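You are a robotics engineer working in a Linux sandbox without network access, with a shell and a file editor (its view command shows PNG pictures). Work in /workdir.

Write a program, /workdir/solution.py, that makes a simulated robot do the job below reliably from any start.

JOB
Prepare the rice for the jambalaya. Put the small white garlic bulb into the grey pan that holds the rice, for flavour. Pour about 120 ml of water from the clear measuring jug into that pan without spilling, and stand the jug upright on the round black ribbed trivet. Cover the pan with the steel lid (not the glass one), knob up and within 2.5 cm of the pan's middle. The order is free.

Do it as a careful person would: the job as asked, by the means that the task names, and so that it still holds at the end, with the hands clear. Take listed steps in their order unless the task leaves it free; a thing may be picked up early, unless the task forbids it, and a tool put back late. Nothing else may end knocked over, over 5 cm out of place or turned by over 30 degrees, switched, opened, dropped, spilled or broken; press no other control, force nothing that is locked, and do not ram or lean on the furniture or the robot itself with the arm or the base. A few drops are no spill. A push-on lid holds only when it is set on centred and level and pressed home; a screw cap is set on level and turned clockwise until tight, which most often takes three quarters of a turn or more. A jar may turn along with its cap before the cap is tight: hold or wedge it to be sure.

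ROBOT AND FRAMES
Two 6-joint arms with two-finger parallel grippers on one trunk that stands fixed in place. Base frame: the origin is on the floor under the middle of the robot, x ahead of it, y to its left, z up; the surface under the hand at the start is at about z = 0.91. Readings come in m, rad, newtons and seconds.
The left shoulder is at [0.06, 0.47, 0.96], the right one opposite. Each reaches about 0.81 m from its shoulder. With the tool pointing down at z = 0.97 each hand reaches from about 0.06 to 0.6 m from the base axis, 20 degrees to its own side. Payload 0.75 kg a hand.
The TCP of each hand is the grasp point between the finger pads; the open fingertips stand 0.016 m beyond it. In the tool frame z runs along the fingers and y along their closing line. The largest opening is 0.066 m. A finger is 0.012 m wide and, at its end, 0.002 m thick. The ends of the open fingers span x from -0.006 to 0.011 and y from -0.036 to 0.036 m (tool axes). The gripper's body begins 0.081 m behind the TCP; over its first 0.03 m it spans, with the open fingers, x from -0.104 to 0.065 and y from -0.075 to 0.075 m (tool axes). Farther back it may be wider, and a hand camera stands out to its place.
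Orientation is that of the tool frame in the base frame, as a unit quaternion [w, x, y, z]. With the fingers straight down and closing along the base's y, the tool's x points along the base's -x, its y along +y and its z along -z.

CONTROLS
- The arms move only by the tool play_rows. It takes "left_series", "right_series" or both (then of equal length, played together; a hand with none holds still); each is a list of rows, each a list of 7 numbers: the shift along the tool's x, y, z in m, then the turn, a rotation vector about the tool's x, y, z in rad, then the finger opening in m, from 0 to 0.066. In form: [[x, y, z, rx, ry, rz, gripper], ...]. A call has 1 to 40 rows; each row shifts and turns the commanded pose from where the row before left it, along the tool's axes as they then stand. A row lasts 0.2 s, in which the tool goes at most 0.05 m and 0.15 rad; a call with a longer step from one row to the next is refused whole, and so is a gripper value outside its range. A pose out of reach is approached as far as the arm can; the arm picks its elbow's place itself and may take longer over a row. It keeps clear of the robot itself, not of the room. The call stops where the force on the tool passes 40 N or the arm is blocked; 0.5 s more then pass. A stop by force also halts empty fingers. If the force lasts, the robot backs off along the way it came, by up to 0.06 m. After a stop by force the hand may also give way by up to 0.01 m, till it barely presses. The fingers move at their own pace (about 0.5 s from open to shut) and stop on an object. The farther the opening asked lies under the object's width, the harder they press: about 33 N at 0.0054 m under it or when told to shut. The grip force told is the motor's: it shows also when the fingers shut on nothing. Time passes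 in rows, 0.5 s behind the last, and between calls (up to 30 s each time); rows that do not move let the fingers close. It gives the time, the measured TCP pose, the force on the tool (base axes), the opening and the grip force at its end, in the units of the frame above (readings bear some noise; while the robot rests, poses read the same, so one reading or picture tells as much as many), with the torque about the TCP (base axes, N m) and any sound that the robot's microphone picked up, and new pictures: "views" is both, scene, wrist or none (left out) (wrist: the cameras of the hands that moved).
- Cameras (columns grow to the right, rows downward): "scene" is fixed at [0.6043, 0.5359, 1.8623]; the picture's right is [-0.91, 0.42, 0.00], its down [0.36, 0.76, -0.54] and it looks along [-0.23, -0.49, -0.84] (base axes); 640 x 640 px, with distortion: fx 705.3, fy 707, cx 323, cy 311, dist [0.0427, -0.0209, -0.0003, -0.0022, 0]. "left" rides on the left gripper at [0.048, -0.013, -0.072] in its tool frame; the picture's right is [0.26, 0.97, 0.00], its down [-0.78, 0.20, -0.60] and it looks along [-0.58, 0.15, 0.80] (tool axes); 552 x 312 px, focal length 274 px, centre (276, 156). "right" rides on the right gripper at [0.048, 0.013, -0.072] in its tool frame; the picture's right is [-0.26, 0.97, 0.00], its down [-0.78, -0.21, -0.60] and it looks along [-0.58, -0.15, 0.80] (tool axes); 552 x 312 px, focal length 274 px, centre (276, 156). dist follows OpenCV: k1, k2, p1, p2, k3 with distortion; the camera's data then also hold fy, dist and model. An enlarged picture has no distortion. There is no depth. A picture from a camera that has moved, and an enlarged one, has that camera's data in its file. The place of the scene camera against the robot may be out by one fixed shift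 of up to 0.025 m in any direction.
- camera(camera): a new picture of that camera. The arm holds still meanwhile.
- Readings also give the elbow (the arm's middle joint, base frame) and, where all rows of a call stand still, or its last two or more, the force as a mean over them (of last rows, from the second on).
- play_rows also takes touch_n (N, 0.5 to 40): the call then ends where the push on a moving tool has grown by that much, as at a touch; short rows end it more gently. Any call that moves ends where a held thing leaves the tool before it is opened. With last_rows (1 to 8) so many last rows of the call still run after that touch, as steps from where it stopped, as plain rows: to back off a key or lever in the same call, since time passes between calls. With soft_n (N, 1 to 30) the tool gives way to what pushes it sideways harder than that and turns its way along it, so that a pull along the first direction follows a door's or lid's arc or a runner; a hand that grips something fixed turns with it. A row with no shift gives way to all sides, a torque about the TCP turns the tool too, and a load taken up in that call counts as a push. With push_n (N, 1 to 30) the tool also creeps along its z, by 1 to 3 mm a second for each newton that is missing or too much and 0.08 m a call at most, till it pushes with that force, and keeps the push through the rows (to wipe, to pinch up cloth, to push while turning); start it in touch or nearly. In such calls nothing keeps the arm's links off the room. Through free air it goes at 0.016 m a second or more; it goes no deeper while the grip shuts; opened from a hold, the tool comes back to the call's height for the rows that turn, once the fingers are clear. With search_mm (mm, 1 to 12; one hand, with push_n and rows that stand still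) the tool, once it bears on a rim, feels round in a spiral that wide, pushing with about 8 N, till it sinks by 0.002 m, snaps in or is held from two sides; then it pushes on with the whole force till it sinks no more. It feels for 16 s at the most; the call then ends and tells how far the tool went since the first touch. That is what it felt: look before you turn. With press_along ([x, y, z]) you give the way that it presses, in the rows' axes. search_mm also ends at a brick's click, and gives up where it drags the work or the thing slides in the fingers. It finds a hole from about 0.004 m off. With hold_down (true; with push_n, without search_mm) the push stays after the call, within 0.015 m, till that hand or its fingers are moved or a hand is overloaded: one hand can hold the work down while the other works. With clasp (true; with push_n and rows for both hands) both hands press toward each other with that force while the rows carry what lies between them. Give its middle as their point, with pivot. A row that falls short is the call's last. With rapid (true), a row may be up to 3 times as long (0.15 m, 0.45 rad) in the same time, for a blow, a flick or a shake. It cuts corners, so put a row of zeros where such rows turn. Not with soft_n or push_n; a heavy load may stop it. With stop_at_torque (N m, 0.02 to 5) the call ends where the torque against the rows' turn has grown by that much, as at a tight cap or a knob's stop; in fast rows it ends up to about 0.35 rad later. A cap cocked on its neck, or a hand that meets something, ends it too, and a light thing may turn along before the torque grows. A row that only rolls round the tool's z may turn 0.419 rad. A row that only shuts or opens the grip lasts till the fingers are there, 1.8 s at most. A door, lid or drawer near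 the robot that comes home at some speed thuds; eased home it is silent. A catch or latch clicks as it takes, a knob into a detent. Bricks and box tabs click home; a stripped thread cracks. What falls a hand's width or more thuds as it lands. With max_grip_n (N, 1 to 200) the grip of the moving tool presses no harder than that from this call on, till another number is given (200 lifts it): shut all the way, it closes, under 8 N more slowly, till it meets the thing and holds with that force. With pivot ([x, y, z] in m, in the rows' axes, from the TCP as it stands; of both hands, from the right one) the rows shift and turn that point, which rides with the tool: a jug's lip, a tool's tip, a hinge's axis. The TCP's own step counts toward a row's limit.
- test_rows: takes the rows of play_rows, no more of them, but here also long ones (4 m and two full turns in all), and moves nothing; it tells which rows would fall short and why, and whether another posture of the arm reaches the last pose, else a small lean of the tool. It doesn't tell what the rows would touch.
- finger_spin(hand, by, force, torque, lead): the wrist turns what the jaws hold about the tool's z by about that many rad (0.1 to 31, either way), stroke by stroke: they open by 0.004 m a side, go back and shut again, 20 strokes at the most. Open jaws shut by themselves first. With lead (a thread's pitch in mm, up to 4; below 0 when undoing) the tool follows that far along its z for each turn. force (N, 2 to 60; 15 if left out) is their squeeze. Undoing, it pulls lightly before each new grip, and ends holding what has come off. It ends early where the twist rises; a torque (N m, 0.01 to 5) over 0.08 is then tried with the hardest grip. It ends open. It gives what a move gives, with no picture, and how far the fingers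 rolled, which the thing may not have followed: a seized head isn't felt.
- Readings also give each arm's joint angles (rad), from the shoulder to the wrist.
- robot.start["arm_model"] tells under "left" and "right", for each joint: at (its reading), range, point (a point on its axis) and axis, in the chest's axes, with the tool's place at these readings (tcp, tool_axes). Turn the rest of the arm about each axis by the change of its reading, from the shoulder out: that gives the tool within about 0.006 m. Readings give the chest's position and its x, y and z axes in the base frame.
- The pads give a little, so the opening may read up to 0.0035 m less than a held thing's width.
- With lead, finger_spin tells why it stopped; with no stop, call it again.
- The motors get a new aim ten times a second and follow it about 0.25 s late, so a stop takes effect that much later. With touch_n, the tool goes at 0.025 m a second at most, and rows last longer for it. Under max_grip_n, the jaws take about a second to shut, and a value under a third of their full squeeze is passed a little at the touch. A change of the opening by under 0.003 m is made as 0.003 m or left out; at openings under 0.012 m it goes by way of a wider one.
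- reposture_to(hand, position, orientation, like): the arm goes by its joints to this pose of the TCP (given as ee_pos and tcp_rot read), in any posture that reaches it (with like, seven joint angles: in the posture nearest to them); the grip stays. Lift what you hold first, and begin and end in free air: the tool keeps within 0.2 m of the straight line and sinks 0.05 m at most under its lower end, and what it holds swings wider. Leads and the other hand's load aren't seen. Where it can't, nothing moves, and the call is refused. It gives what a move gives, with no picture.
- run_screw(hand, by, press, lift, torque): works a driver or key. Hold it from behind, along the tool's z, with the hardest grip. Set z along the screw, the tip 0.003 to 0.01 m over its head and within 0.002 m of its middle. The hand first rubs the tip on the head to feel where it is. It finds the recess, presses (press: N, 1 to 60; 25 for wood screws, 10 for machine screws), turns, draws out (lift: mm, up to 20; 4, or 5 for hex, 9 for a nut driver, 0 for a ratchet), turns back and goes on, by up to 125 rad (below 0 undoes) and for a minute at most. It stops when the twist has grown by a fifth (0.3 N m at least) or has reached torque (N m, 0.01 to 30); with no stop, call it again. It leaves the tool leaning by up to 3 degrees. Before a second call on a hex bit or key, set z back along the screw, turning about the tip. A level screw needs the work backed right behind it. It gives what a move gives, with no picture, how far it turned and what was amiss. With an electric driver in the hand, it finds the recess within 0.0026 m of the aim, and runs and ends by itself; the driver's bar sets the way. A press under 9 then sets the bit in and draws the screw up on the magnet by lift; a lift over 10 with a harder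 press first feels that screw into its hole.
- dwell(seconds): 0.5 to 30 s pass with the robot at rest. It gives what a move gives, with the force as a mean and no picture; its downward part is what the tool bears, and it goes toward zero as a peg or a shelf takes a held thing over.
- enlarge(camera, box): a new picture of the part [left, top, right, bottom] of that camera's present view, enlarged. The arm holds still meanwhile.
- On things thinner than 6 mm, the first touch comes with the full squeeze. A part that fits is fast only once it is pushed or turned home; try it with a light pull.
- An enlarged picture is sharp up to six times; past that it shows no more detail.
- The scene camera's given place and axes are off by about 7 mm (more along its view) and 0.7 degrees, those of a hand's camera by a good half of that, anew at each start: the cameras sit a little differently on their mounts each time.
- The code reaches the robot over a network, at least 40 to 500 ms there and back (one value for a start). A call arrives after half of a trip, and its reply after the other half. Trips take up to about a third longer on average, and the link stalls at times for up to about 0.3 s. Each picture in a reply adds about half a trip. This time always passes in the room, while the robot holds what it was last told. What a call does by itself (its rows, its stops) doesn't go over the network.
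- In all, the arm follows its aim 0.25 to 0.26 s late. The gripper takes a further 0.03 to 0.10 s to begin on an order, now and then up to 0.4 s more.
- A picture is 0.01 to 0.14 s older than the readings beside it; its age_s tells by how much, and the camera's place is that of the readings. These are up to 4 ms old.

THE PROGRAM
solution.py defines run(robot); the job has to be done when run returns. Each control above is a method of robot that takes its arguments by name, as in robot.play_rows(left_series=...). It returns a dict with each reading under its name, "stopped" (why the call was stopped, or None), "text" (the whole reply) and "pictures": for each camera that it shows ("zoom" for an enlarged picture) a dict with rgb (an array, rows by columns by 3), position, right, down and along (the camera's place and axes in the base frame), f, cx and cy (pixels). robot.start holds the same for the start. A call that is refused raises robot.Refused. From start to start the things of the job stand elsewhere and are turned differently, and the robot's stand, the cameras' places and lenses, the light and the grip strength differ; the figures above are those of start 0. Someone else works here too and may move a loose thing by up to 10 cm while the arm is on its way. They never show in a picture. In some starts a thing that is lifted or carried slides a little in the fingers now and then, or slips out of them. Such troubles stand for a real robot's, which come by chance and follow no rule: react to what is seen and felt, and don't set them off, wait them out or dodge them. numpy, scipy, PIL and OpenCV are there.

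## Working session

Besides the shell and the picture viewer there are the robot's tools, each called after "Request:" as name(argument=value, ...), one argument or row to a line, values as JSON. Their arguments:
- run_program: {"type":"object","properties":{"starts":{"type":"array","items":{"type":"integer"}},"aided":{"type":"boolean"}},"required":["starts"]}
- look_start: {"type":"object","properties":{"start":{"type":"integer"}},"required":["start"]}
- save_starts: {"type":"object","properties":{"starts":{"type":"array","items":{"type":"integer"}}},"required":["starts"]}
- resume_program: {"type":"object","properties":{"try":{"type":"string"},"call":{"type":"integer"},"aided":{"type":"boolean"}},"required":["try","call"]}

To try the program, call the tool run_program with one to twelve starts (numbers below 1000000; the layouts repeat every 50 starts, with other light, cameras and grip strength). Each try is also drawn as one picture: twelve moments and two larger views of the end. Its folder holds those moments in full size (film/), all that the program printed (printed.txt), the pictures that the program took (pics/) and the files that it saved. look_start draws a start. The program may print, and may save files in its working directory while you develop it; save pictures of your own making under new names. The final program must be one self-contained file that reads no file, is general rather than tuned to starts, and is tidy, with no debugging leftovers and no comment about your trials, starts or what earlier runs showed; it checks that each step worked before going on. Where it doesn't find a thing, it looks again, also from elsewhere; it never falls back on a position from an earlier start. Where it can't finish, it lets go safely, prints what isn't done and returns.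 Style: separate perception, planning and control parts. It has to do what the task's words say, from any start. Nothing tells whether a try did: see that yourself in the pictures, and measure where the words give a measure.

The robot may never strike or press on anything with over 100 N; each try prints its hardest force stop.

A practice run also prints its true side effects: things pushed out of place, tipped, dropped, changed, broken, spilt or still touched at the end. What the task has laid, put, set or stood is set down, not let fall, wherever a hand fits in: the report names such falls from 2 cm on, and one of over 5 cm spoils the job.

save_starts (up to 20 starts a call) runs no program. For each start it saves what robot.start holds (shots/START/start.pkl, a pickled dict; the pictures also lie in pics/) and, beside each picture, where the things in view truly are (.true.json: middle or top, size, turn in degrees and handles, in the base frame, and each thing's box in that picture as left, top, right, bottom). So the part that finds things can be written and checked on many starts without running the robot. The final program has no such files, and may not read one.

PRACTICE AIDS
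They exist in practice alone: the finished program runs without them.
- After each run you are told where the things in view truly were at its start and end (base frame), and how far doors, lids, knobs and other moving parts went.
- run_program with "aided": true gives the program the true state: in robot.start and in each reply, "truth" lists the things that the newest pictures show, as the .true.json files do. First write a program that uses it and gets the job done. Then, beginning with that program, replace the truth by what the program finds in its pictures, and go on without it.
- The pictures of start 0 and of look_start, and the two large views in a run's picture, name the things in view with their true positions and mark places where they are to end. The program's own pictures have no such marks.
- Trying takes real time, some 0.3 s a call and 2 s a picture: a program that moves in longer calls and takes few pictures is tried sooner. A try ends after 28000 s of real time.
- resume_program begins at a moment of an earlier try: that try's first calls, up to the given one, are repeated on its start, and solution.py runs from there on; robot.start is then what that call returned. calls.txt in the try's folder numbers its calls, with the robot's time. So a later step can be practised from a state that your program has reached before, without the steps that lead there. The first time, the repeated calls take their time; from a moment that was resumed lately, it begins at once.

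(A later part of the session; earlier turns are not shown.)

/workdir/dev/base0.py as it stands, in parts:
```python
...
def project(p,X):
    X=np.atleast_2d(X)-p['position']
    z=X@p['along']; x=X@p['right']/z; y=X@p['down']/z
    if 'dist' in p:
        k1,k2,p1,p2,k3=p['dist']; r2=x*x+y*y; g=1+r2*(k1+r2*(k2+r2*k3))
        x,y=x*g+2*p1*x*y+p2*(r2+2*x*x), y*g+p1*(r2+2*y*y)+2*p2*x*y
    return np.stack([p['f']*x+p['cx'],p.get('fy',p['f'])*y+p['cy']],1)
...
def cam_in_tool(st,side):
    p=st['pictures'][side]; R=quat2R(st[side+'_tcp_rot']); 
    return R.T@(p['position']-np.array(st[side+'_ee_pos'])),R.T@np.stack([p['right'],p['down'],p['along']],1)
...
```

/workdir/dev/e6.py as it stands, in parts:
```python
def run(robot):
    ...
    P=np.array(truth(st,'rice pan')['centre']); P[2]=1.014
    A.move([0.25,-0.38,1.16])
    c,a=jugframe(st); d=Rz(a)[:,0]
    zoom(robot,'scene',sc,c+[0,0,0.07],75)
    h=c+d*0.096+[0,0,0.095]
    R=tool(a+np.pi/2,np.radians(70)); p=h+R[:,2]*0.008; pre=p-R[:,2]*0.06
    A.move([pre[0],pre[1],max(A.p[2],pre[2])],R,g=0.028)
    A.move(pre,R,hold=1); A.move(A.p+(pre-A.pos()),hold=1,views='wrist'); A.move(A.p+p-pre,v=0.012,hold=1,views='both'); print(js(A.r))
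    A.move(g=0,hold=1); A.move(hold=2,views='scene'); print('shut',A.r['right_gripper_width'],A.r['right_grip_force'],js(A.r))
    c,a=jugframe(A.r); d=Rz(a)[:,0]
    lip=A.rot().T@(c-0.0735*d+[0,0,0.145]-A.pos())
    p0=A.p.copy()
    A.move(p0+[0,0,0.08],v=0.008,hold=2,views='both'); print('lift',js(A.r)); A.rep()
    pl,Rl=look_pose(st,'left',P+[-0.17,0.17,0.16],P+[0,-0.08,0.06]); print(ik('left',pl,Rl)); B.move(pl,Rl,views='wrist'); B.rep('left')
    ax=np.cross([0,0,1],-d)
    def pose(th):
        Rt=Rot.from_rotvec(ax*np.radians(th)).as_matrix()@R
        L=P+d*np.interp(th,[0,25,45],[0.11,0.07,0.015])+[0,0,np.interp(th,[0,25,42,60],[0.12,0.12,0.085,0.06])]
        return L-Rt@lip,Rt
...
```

View /workdir/pics/a.png

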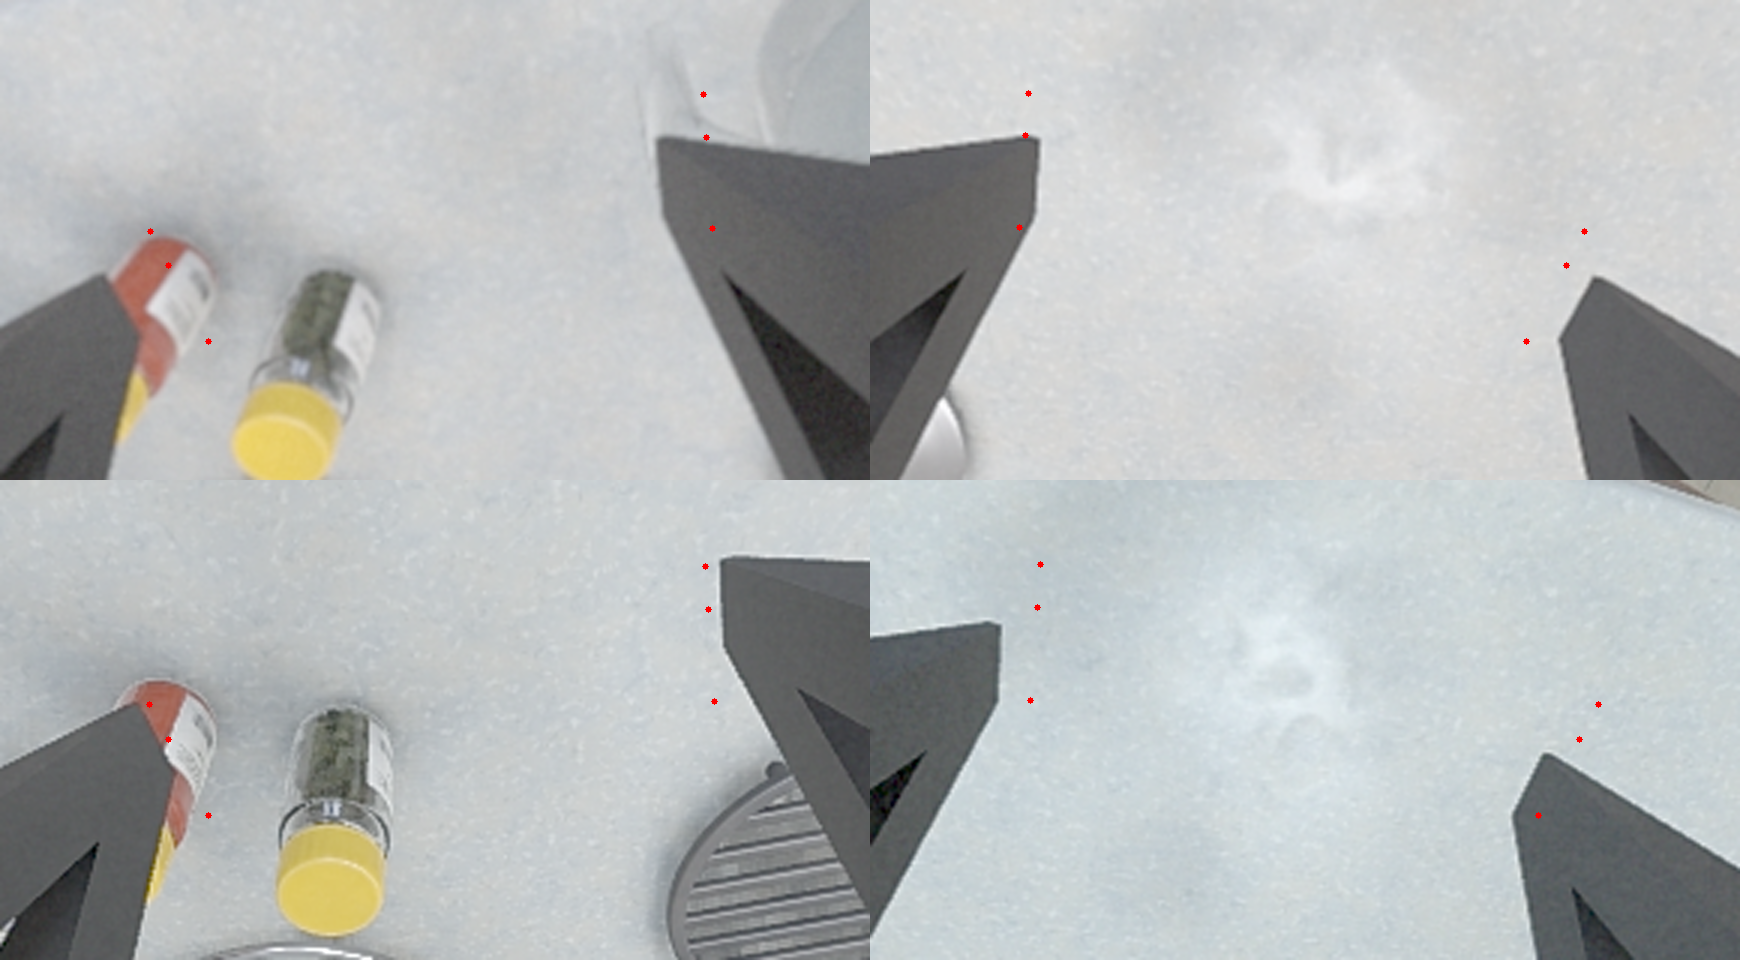

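```bash
mkdir -p /workdir/src; cd /workdir; cat > src/p0_head.py <<'E'
"""Prepare the rice: water and garlic into the pan, jug onto the trivet, steel lid on the pan.

The file has four parts: perception (outline models fitted to pictures), planning (arm
kinematics and choice of poses), control (motion of one arm) and the job itself.
Lengths are in metres, angles in radians and volumes in millilitres.
"""
from dataclasses import dataclass
from functools import lru_cache

import cv2
import numpy as np
from scipy.spatial.transform import Rotation

COUNTER = 0.91
UP = np.array([0.0, 0.0, 1.0])
rad = np.radians


class Trouble(Exception):
    """A step cannot be carried on."""


def unit(vector):
    return np.asarray(vector, float) / np.linalg.norm(vector)


def turn(rotvec):
    return cv2.Rodrigues(np.asarray(rotvec, float))[0]


def rotvec_of(rotation):
    return Rotation.from_matrix(rotation).as_rotvec()


def yawed(angle):
    return turn(UP * angle)


def level_direction(angle):
    return np.array([np.cos(angle), np.sin(angle), 0.0])


def bearing(vector):
    return np.arctan2(vector[1], vector[0])


def wrapped(angle):
    return (angle + np.pi) % (2 * np.pi) - np.pi


def level_distance(a, b):
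    return np.hypot(a[0] - b[0], a[1] - b[1])


@dataclass(frozen=True)
class Pose:
    """A place and an orientation; calling it takes points from its frame to the outer one."""
    at: np.ndarray
    axes: np.ndarray

    def __call__(self, points):
        return np.asarray(points) @ self.axes.T + self.at

    def __matmul__(self, other):
        return Pose(self(other.at), self.axes @ other.axes)

    def inverse(self):
        return Pose(-self.axes.T @ self.at, self.axes.T)

    def shifted(self, shift):
        return Pose(self.at + shift, self.axes)

    def advanced(self, distance):
        return self.shifted(self.axes[:, 2] * distance)

    def turned(self, rotation, pivot):
        return Pose(pivot + rotation @ (self.at - pivot), rotation @ self.axes)

    def towards(self, other, share):
        swing = rotvec_of(other.axes @ self.axes.T)
        return Pose(self.at + share * (other.at - self.at), turn(share * swing) @ self.axes)

    def gap_to(self, other):
        """Distance and angle to another pose."""
        return np.linalg.norm(other.at - self.at), np.linalg.norm(rotvec_of(other.axes @ self.axes.T))

    @property
    def yaw(self):
        return bearing(self.axes[:, 0])

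    @property
    def tilt(self):
        return np.arccos(np.clip(self.axes[2, 2], -1, 1))


E
cat > src/p1_engine.py <<'E'
# ======================================================================================
# Perception: pictures and outline fitting
# ======================================================================================

GROUP = 4  # neighbouring outline points that are judged together


class View:
    """One picture, with the camera that took it."""

    def __init__(self, picture, camera=None):
        self.rgb = picture["rgb"].astype(np.float32)
        self.height, self.width = self.rgb.shape[:2]
        self.camera = camera or self.reported_camera(picture)
        self.focal = np.array([picture["f"], picture.get("fy", picture["f"])])
        self.centre = np.array([picture["cx"], picture["cy"]]) - 0.5
        self.distortion = picture.get("dist")
        self.usable = np.zeros((self.height, self.width), np.float32)
        self.usable[3:-3, 3:-3] = 1
        grey = self.rgb.mean(axis=2)
        red, green, blue = np.moveaxis(self.rgb, 2, 0)
        self.layers = {"light": np.log(grey + 25),
                       "teal": (0.75 * green + 0.25 * blue - red) / (grey + 40),
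                       "warm": (red - blue) / (grey + 40)}
        self.slopes = {}

    @staticmethod
    def reported_camera(picture):
        axes = np.column_stack([picture["right"], picture["down"], picture["along"]])
        return Pose(np.array(picture["position"], float), Rotation.from_matrix(axes).as_matrix())

    def project(self, points):
        local = (points - self.camera.at) @ self.camera.axes
        flat = local[..., :2] / np.maximum(local[..., 2:], 1e-3)
        if self.distortion is not None:
            k1, k2, p1, p2, k3 = self.distortion
            x, y = np.moveaxis(np.clip(flat, -1.2, 1.2), -1, 0)
            r2 = x * x + y * y
            gain = r2 * (k1 + r2 * (k2 + r2 * k3))
            flat = flat + np.stack([x * gain + 2 * p1 * x * y + p2 * (r2 + 2 * x * x),
                                    y * gain + 2 * p2 * x * y + p1 * (r2 + 2 * y * y)], axis=-1)
        return flat * self.focal + self.centre

    def pixels_per_metre(self, point):
        return self.focal[0] / max((point - self.camera.at) @ self.camera.axes[:, 2], 0.02)

    @staticmethod
    def sample(image, pixels):
        rows = pixels.reshape(-1, pixels.shape[-2], 2).astype(np.float32)
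        parts = [cv2.remap(image, rows[i:i + 30000], None, cv2.INTER_LINEAR) for i in range(0, len(rows), 30000)]
        return np.concatenate(parts).reshape(pixels.shape[:-1] + image.shape[2:])

    def shows(self, pixels):
        return self.sample(self.usable, pixels) > 0.99

    def hide(self, points):
        """Ignore the part of the picture that a convex body covers."""
        ahead = points[(points - self.camera.at) @ self.camera.axes[:, 2] > 0.01]
        if len(ahead) > 2:
            hull = cv2.convexHull(np.clip(self.project(ahead), -5000, 5000).round().astype(np.int32))
            cv2.fillConvexPoly(self.usable, hull, 0)
            cv2.polylines(self.usable, [hull], True, 0, 7)

    def slope(self, layer, blur, pixels, normals):
        """First and second derivative of a layer across an outline, in units of the blur."""
        if (layer, blur) not in self.slopes:
            smooth = cv2.GaussianBlur(self.layers[layer], (0, 0), blur)
            dy, dx = np.gradient(smooth)
            xx = cv2.Sobel(smooth, -1, 2, 0, ksize=1)
            yy = cv2.Sobel(smooth, -1, 0, 2, ksize=1)
            self.slopes[layer, blur] = (np.dstack([dx, dy]) * (2.5 * blur),
                                        np.dstack([xx, np.gradient(dx, axis=0), yy]) * (2.5 * blur ** 2))
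        first, second = (self.sample(image, pixels) for image in self.slopes[layer, blur])
        nx, ny = normals[..., 0], normals[..., 1]
        return (first[..., 0] * nx + first[..., 1] * ny,
                second[..., 0] * nx * nx + 2 * second[..., 1] * nx * ny + second[..., 2] * ny * ny)

    def contrast(self, kind, blur, pixels, normals, pool=lambda values: values):
        """How well the picture shows an edge of this kind; 1 is just distinct."""
        step, bend = map(pool, self.slope("light", blur, pixels, normals))
        if kind == "dark inside":
            return np.maximum(step, 0) / 0.2
        if kind == "step":
            return np.abs(step) / 0.06
        if kind == "glint":
            return np.maximum(-bend, 0) / 0.03
        if kind == "glass":
            return np.hypot(step, bend) / 0.03
        if kind == "water":
            fading = -pool(self.slope("teal", blur, pixels, normals)[0])
            return np.maximum(fading / 0.02 + np.minimum(np.abs(step), 0.15) / 0.15, 0)
        fading = -pool(self.slope("warm", blur, pixels, normals)[0])
        return np.maximum(fading / 0.03 + np.minimum(np.abs(step), 0.3) / 0.2, 0)


def clarity(contrast):
    return contrast ** 2 / (1 + contrast ** 2)


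def outward(pixels):
    """Normals of a pictured curve; they point out of a circle that runs anticlockwise seen from above."""
    tangent = np.gradient(pixels, axis=-2)
    tangent /= np.linalg.norm(tangent, axis=-1, keepdims=True) + 1e-9
    return np.stack([-tangent[..., 1], tangent[..., 0]], axis=-1)


def match(view, curves, shifts, blur, stride=GROUP):
    """Mean clarity of an outline, given as (kind, points) pairs, at each of many shifts."""
    total, shown, count = 0, 0, 0
    for kind, points in curves:
        pixels = view.project(points[::stride].astype(np.float32) + shifts[:, None].astype(np.float32))
        visible = view.shows(pixels)
        total = total + (clarity(view.contrast(kind, blur, pixels, outward(pixels))) * visible).sum(axis=1)
        shown = shown + visible.sum(axis=1)
        count += pixels.shape[1]
    return total / np.maximum(shown, 0.6 * count)


def peaks(shifts, scores, apart, count):
    """The best shifts that lie apart from each other."""
    scores, found = scores.copy(), []
    for _ in range(count):
        best = np.argmax(scores)
        if scores[best] > 0:
            found.append(shifts[best])
        scores[np.linalg.norm(shifts - shifts[best], axis=1) < apart] = 0
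    return found


def nearest_edges(view, kind, pixels, normals, reach, blur):
    """For each group of outline points: how far across it the best edge lies, and its clarity."""
    across = np.arange(-np.ceil(2 * reach + 1), np.ceil(2 * reach + 1) + 0.1, 0.5 * blur)
    probes = pixels[:, None] + normals[:, None] * across[:, None]

    def pool(values):
        return values.reshape(-1, GROUP, len(across)).mean(axis=1)

    contrast = view.contrast(kind, blur, probes, normals[:, None], pool)
    visible = pool(view.shows(probes)) == 1
    left, middle, right = contrast[:, :-2], contrast[:, 1:-1], contrast[:, 2:]
    summit = (middle > left) & (middle >= right) & visible[:, 1:-1]
    merit = summit * middle / (2 + middle) * np.exp(-0.5 * (across[1:-1] / reach) ** 2)
    chosen = np.arange(len(merit)), merit.argmax(axis=1)
    left, middle, right = left[chosen], middle[chosen], right[chosen]
    fine = np.clip(0.5 * (right - left) / np.maximum(2 * middle - left - right, 1e-9), -0.5, 0.5)
    in_sight = visible[:, len(across) // 2]
    return across[1:-1][chosen[1]] + fine * 0.5 * blur, clarity(middle) * summit[chosen] * in_sight, in_sight


@dataclass
class Fit:
    values: np.ndarray
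    support: np.ndarray  # per curve: the share of its visible part that lies on a clear edge
    shown: np.ndarray  # per curve: the share that is in the picture
    doubt: np.ndarray  # standard deviation of each value


def fit_outline(views, outline, start, spread, reach, slack=1.0):
    """Move the values of outline(values, view) until its curves lie on edges of the pictures.

    spread tells how far each value is expected from start, reach how many pixels off the
    outline may begin, and slack how many pixels it may stay off for want of a perfect model.
    """
    start, spread = np.array(start, float), np.array(spread, float)
    offset = np.zeros(len(start))

    def drawn(offset):
        return [(view, kind, view.project(points))
                for view in views for kind, points in outline(start + offset * spread, view)]

    for width in [*np.geomspace(max(reach, 2), 1.5 * slack, 6), 1.5 * slack, 1.5 * slack]:
        curves = drawn(offset)
        pixels = np.concatenate([curve for _, _, curve in curves])
        normals = [outward(curve) for _, _, curve in curves]
        edges = [nearest_edges(view, kind, curve, normal, width, 2.0 if width > 5 else 1.0)
                 for (view, kind, curve), normal in zip(curves, normals)]
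        gaps, weights, _ = (np.concatenate(part) for part in zip(*edges))
        normals = np.concatenate(normals)
        moves = [np.concatenate([curve for _, _, curve in drawn(offset + 0.01 * axis)]) - pixels
                 for axis in np.eye(len(start))]
        jacobian = np.stack([(move * normals).sum(axis=1).reshape(-1, GROUP).mean(axis=1) / 0.01
                             for move in moves], axis=1)
        step, noise = np.zeros(len(start)), 0.6 * width
        for _ in range(5):
            trust = weights / (1 + ((gaps - jacobian @ step) / noise) ** 2) ** 2 / noise ** 2
            information = jacobian.T @ (jacobian * trust[:, None]) + np.eye(len(start))
            step = np.linalg.solve(information, jacobian.T @ (trust * gaps) - offset)
        offset += step
    support = [(weight * (np.abs(gap) < 1.5 * slack)).sum() / max(seen.sum(), 1) for gap, weight, seen in edges]
    return Fit(start + offset * spread, np.array(support), np.array([seen.mean() for _, _, seen in edges]),
               np.sqrt(np.diag(np.linalg.inv(information))) * spread)


def circle(radius, height, count=192, start=0.0, span=2 * np.pi):
    angles = start + span * (np.arange(count) + 0.5) / count
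    return np.column_stack([radius * np.cos(angles), radius * np.sin(angles), np.full(count, height)])


def line(a, b, count):
    return np.linspace(np.asarray(a, float), np.asarray(b, float), count)


E
cat > dev/lib.py <<'E'
import sys,glob,pickle,json,time
import numpy as np
np.set_printoptions(precision=4,suppress=True,linewidth=200)
for f in sorted(glob.glob('/workdir/src/p*.py')): exec(compile(open(f).read(),f,'exec'))
def shot(s):
    d=pickle.load(open(f'/workdir/shots/{s}/start.pkl','rb')); T={}
    for c in ['scene','left','right']:
        for t in json.load(open(f'/workdir/shots/{s}/pics/000_{c}.true.json'))['things']:
            if 'centre' in t: T.setdefault(t['name'],t)
            elif t['name']=='trivet': T.setdefault('trivet',dict(t,centre=t['top'][:2]+[0.919]))
    return d,T
def tool_of(r,side):
    q=r[side+'_tcp_rot']; return Pose(np.array(r[side+'_ee_pos']),Rotation.from_quat([*q[1:],q[0]]).as_matrix())
def draw(view,curves,scale=1,crop=None,col=(0,0,255),im=None,every=2):
    if im is None: im=cv2.resize(view.rgb[...,::-1].astype(np.uint8),None,fx=scale,fy=scale,interpolation=cv2.INTER_CUBIC)
    for k,p in curves:
        for u,v in ((view.project(p)[::every]+0.5)*scale-0.5).round().astype(int):
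            if 0<=u<im.shape[1] and 0<=v<im.shape[0]: im[v,u]=col; im[min(v+1,im.shape[0]-1),u]=col
    return im
def mont(ims,cols,name='a.png',scale=1):
    rows=[]
    for k in range(0,len(ims),cols):
        r=ims[k:k+cols]; H=max(i.shape[0] for i in r)
        rows.append(np.hstack([np.pad(i,((0,H-i.shape[0]),(0,0),(0,0))) for i in r]))
    W=max(r.shape[1] for r in rows)
    im=np.vstack([np.pad(r,((0,0),(0,W-r.shape[1]),(0,0))) for r in rows])
    if scale!=1: im=cv2.resize(im,None,fx=scale,fy=scale,interpolation=cv2.INTER_AREA)
    cv2.imwrite('/workdir/pics/'+name,im)
E
cat > dev/fing.py <<'E'
exec(open('/workdir/dev/lib.py').read())
def fingers(sh,w):
    xa,xb,xc,tc,xd,ta,zt,g=sh
    out=[]
    for s in (1,-1):
        y=w/2+g
        A=[xa,s*y,zt];A2=[xa,s*(y+ta),zt];B=[xb,s*y,zt];C=[xc,s*(y+tc),-0.008];D=[xd,s*y,-0.02]
        for a,b,n in [(C,A2,48),(A,B,16),(B,D,48)]:
            p=line(a,b,n+4)[2:-2]; out.append(('dark inside',p if s>0 else p[::-1]))
    return out
sh=np.array([0.005,-0.005,0.009,0.012,-0.009,0.002,0.016,0.0])
L=pickle.load(open('runs/004_start0/log.pkl','rb'))
def toolview(r,side):
    p=r['pictures'][side]; return View(p,tool_of(r,side).inverse()@View.reported_camera(p))
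vs=[]
for t,r in L:
    if t in('above2','g'): v=toolview(r,'right'); v.w=r['right_gripper_width']; vs.append(v)
vs=vs[:3]
def solve(vs,sh,sp):
    v=vs[0]; g=np.mgrid[-12:13:1.5,-12:13:1.5,-8:9:4].reshape(3,-1).T/1000
    sc=match(v,fingers(sh,v.w),g,2.0); t0=g[sc.argmax()]
    def ol(x,view): return [(k,(p-view.camera.at)@turn(x[3:6]).T+view.camera.at+x[:3]) for k,p in fingers(x[6:],view.w)]
    f=fit_outline(vs,ol,[*t0,0,0,0,*sh],[0.004]*3+[0.006]*3+list(sp),6)
    return f,ol,sc.max()
f,ol,m=solve(vs,sh,[0.002,0.002,0.004,0.006,0.004,0.001,1e-5,0.001]); print(m,f.values,f.support,f.doubt)
mont([draw(v,ol(f.values,v),2)[100:500,200:900] for v in vs],2)
sh=f.values[6:]
for it in range(2):
  res=[]
  for s in range(0,40):
    d,T=shot(s)
    for side in('right','left'):
        v=toolview(d,side); v.w=0.066
        f,ol,m=solve([v],sh,[0.0005,0.0005,0.001,0.001,0.001,1e-5,1e-5,1e-5]); res.append([*f.values,m,f.support.min()])
  res=np.array(res); sh=np.median(res[:,6:14],0)
  print('R',res[::2].mean(0)); print('L',res[1::2].mean(0)); print(res.std(0),res[:,-2:].min(0))
E
python3 dev/fing.py
```

```text
0.6702756376034306 [ 0.0024 -0.0058 -0.0025  0.0004  0.0002  0.0007  0.0049 -0.0045  0.0099  0.0124 -0.012   0.002   0.016   0.0004] [0.4976 0.9308 0.2325 0.9211 0.9503 0.8437 0.9439 0.7998 0.1291 0.9225 0.9471 0.854  0.897  0.8955 0.153  0.9223 0.9462 0.6948] [0.0013 0.0005 0.0006 0.0048 0.0059 0.0028 0.0012 0.0012 0.0012 0.0007 0.0013 0.0005 0.     0.0001]
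R [ 0.0037 -0.0003  0.0003  0.0017  0.0002  0.0001  0.005  -0.0046  0.0099  0.0123 -0.0122  0.002   0.016   0.0004  0.8489  0.3833]
L [ 0.0029  0.0001  0.0009 -0.0019  0.0002  0.0006  0.005  -0.0046  0.0099  0.0123 -0.0122  0.002   0.016   0.0004  0.902   0.3734]
[0.0034 0.0028 0.0041 0.0026 0.0005 0.0031 0.0001 0.0001 0.0001 0.0001 0.0004 0.     0.     0.     0.0487 0.1412] [0.7376 0.    ]
R [ 0.0038 -0.0003  0.0003  0.0015  0.     -0.0001  0.005  -0.0047  0.01    0.0122 -0.0123  0.002   0.016   0.0004  0.8497  0.3802]
L [ 0.0029  0.      0.0008 -0.0016  0.      0.0005  0.005  -0.0046  0.0099  0.0122 -0.0122  0.002   0.016   0.0004  0.899   0.3264]
[0.0034 0.0028 0.0041 0.0024 0.0004 0.003  0.0001 0.0001 0.0001 0.0001 0.0003 0.     0.     0.     0.0473 0.1592] [0.7203 0.    ]
```

View /workdir/pics/a.png

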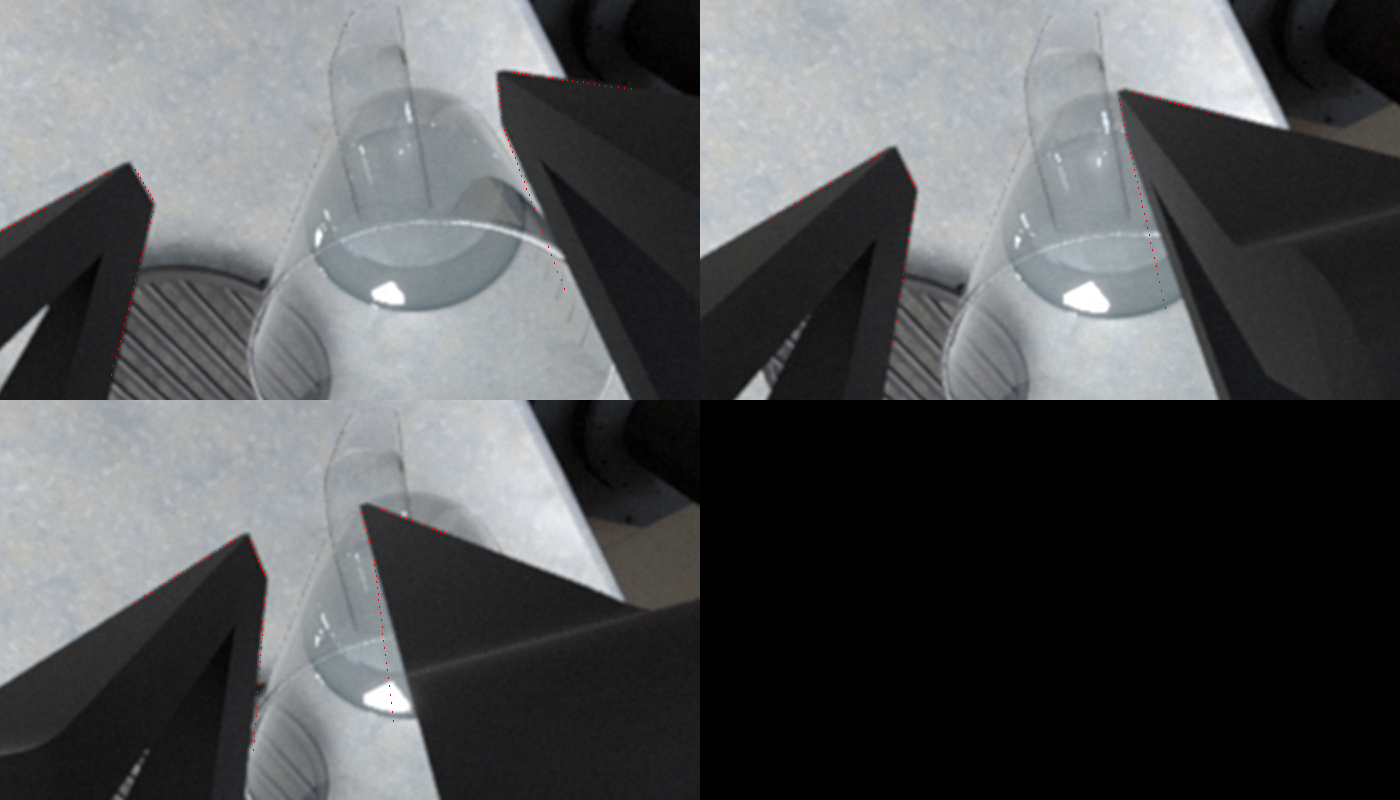

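```bash
cd /workdir && ls -la . src dev runs | head -100
```

```text
.:
total 52
drwxr-xr-x  8 agent agent 4096 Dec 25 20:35 .
drwxr-xr-x 22 root  root  4096 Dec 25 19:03 ..
drwxr-xr-x  2 agent agent 4096 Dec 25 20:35 dev
drwxr-xr-x  2 agent agent 4096 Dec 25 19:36 pics
drwxr-xr-x 16 agent agent 4096 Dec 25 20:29 runs
drwxr-xr-x 62 agent agent 4096 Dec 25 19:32 shots
-rw-r--r--  1 agent agent 6777 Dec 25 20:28 solution.py
drwxr-xr-x  2 agent agent 4096 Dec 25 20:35 src
drwxr-xr-x  3 agent agent 4096 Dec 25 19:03 start0
-rw-r--r--  1 agent agent  859 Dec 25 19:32 tab.py
-rw-r--r--  1 agent agent  505 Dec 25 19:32 tab2.py

dev:
total 60
drwxr-xr-x 2 agent agent 4096 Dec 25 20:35 .
drwxr-xr-x 8 agent agent 4096 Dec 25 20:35 ..
-rw-r--r-- 1 agent agent 6232 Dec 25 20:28 base0.py
-rw-r--r-- 1 agent agent 1422 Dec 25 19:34 e1.py
-rw-r--r-- 1 agent agent  682 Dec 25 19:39 e2.py
-rw-r--r-- 1 agent agent 1261 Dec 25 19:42 e3.py
-rw-r--r-- 1 agent agent  390 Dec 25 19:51 e4.py
-rw-r--r-- 1 agent agent 1428 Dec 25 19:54 e5.py
-rw-r--r-- 1 agent agent 1956 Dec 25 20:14 e6.py
-rw-r--r-- 1 agent agent  545 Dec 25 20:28 e7.py
-rw-r--r-- 1 agent agent 1702 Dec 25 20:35 fing.py
-rw-r--r-- 1 agent agent 1598 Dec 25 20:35 lib.py
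-rw-r--r-- 1 agent agent  583 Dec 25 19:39 mont.py
-rw-r--r-- 1 agent agent 1136 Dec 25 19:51 t.py

runs:
total 64
drwxr-xr-x 16 agent agent 4096 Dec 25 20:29 .
drwxr-xr-x  8 agent agent 4096 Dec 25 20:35 ..
drwxr-xr-x  4 agent agent 4096 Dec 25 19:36 004_start0
drwxr-xr-x  4 agent agent 4096 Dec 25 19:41 005_start0
drwxr-xr-x  4 agent agent 4096 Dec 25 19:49 006_start51
drwxr-xr-x  4 agent agent 4096 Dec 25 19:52 007_start10
drwxr-xr-x  4 agent agent 4096 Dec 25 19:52 007_start2
drwxr-xr-x  4 agent agent 4096 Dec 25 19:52 007_start24
drwxr-xr-x  4 agent agent 4096 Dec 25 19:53 007_start33
drwxr-xr-x  4 agent agent 4096 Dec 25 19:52 007_start6
drwxr-xr-x  4 agent agent 4096 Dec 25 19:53 007_start7
drwxr-xr-x  4 agent agent 4096 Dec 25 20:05 008_start54
drwxr-xr-x  4 agent agent 4096 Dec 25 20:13 009_start4
drwxr-xr-x  4 agent agent 4096 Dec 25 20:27 010_start4
drwxr-xr-x  4 agent agent 4096 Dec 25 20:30 011_start3
drwxr-xr-x  4 agent agent 4096 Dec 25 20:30 011_start9

src:
total 24
drwxr-xr-x 2 agent agent 4096 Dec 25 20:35 .
drwxr-xr-x 8 agent agent 4096 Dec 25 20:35 ..
-rw-r--r-- 1 agent agent 2459 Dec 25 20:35 p0_head.py
-rw-r--r-- 1 agent agent 9962 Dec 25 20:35 p1_engine.py
```

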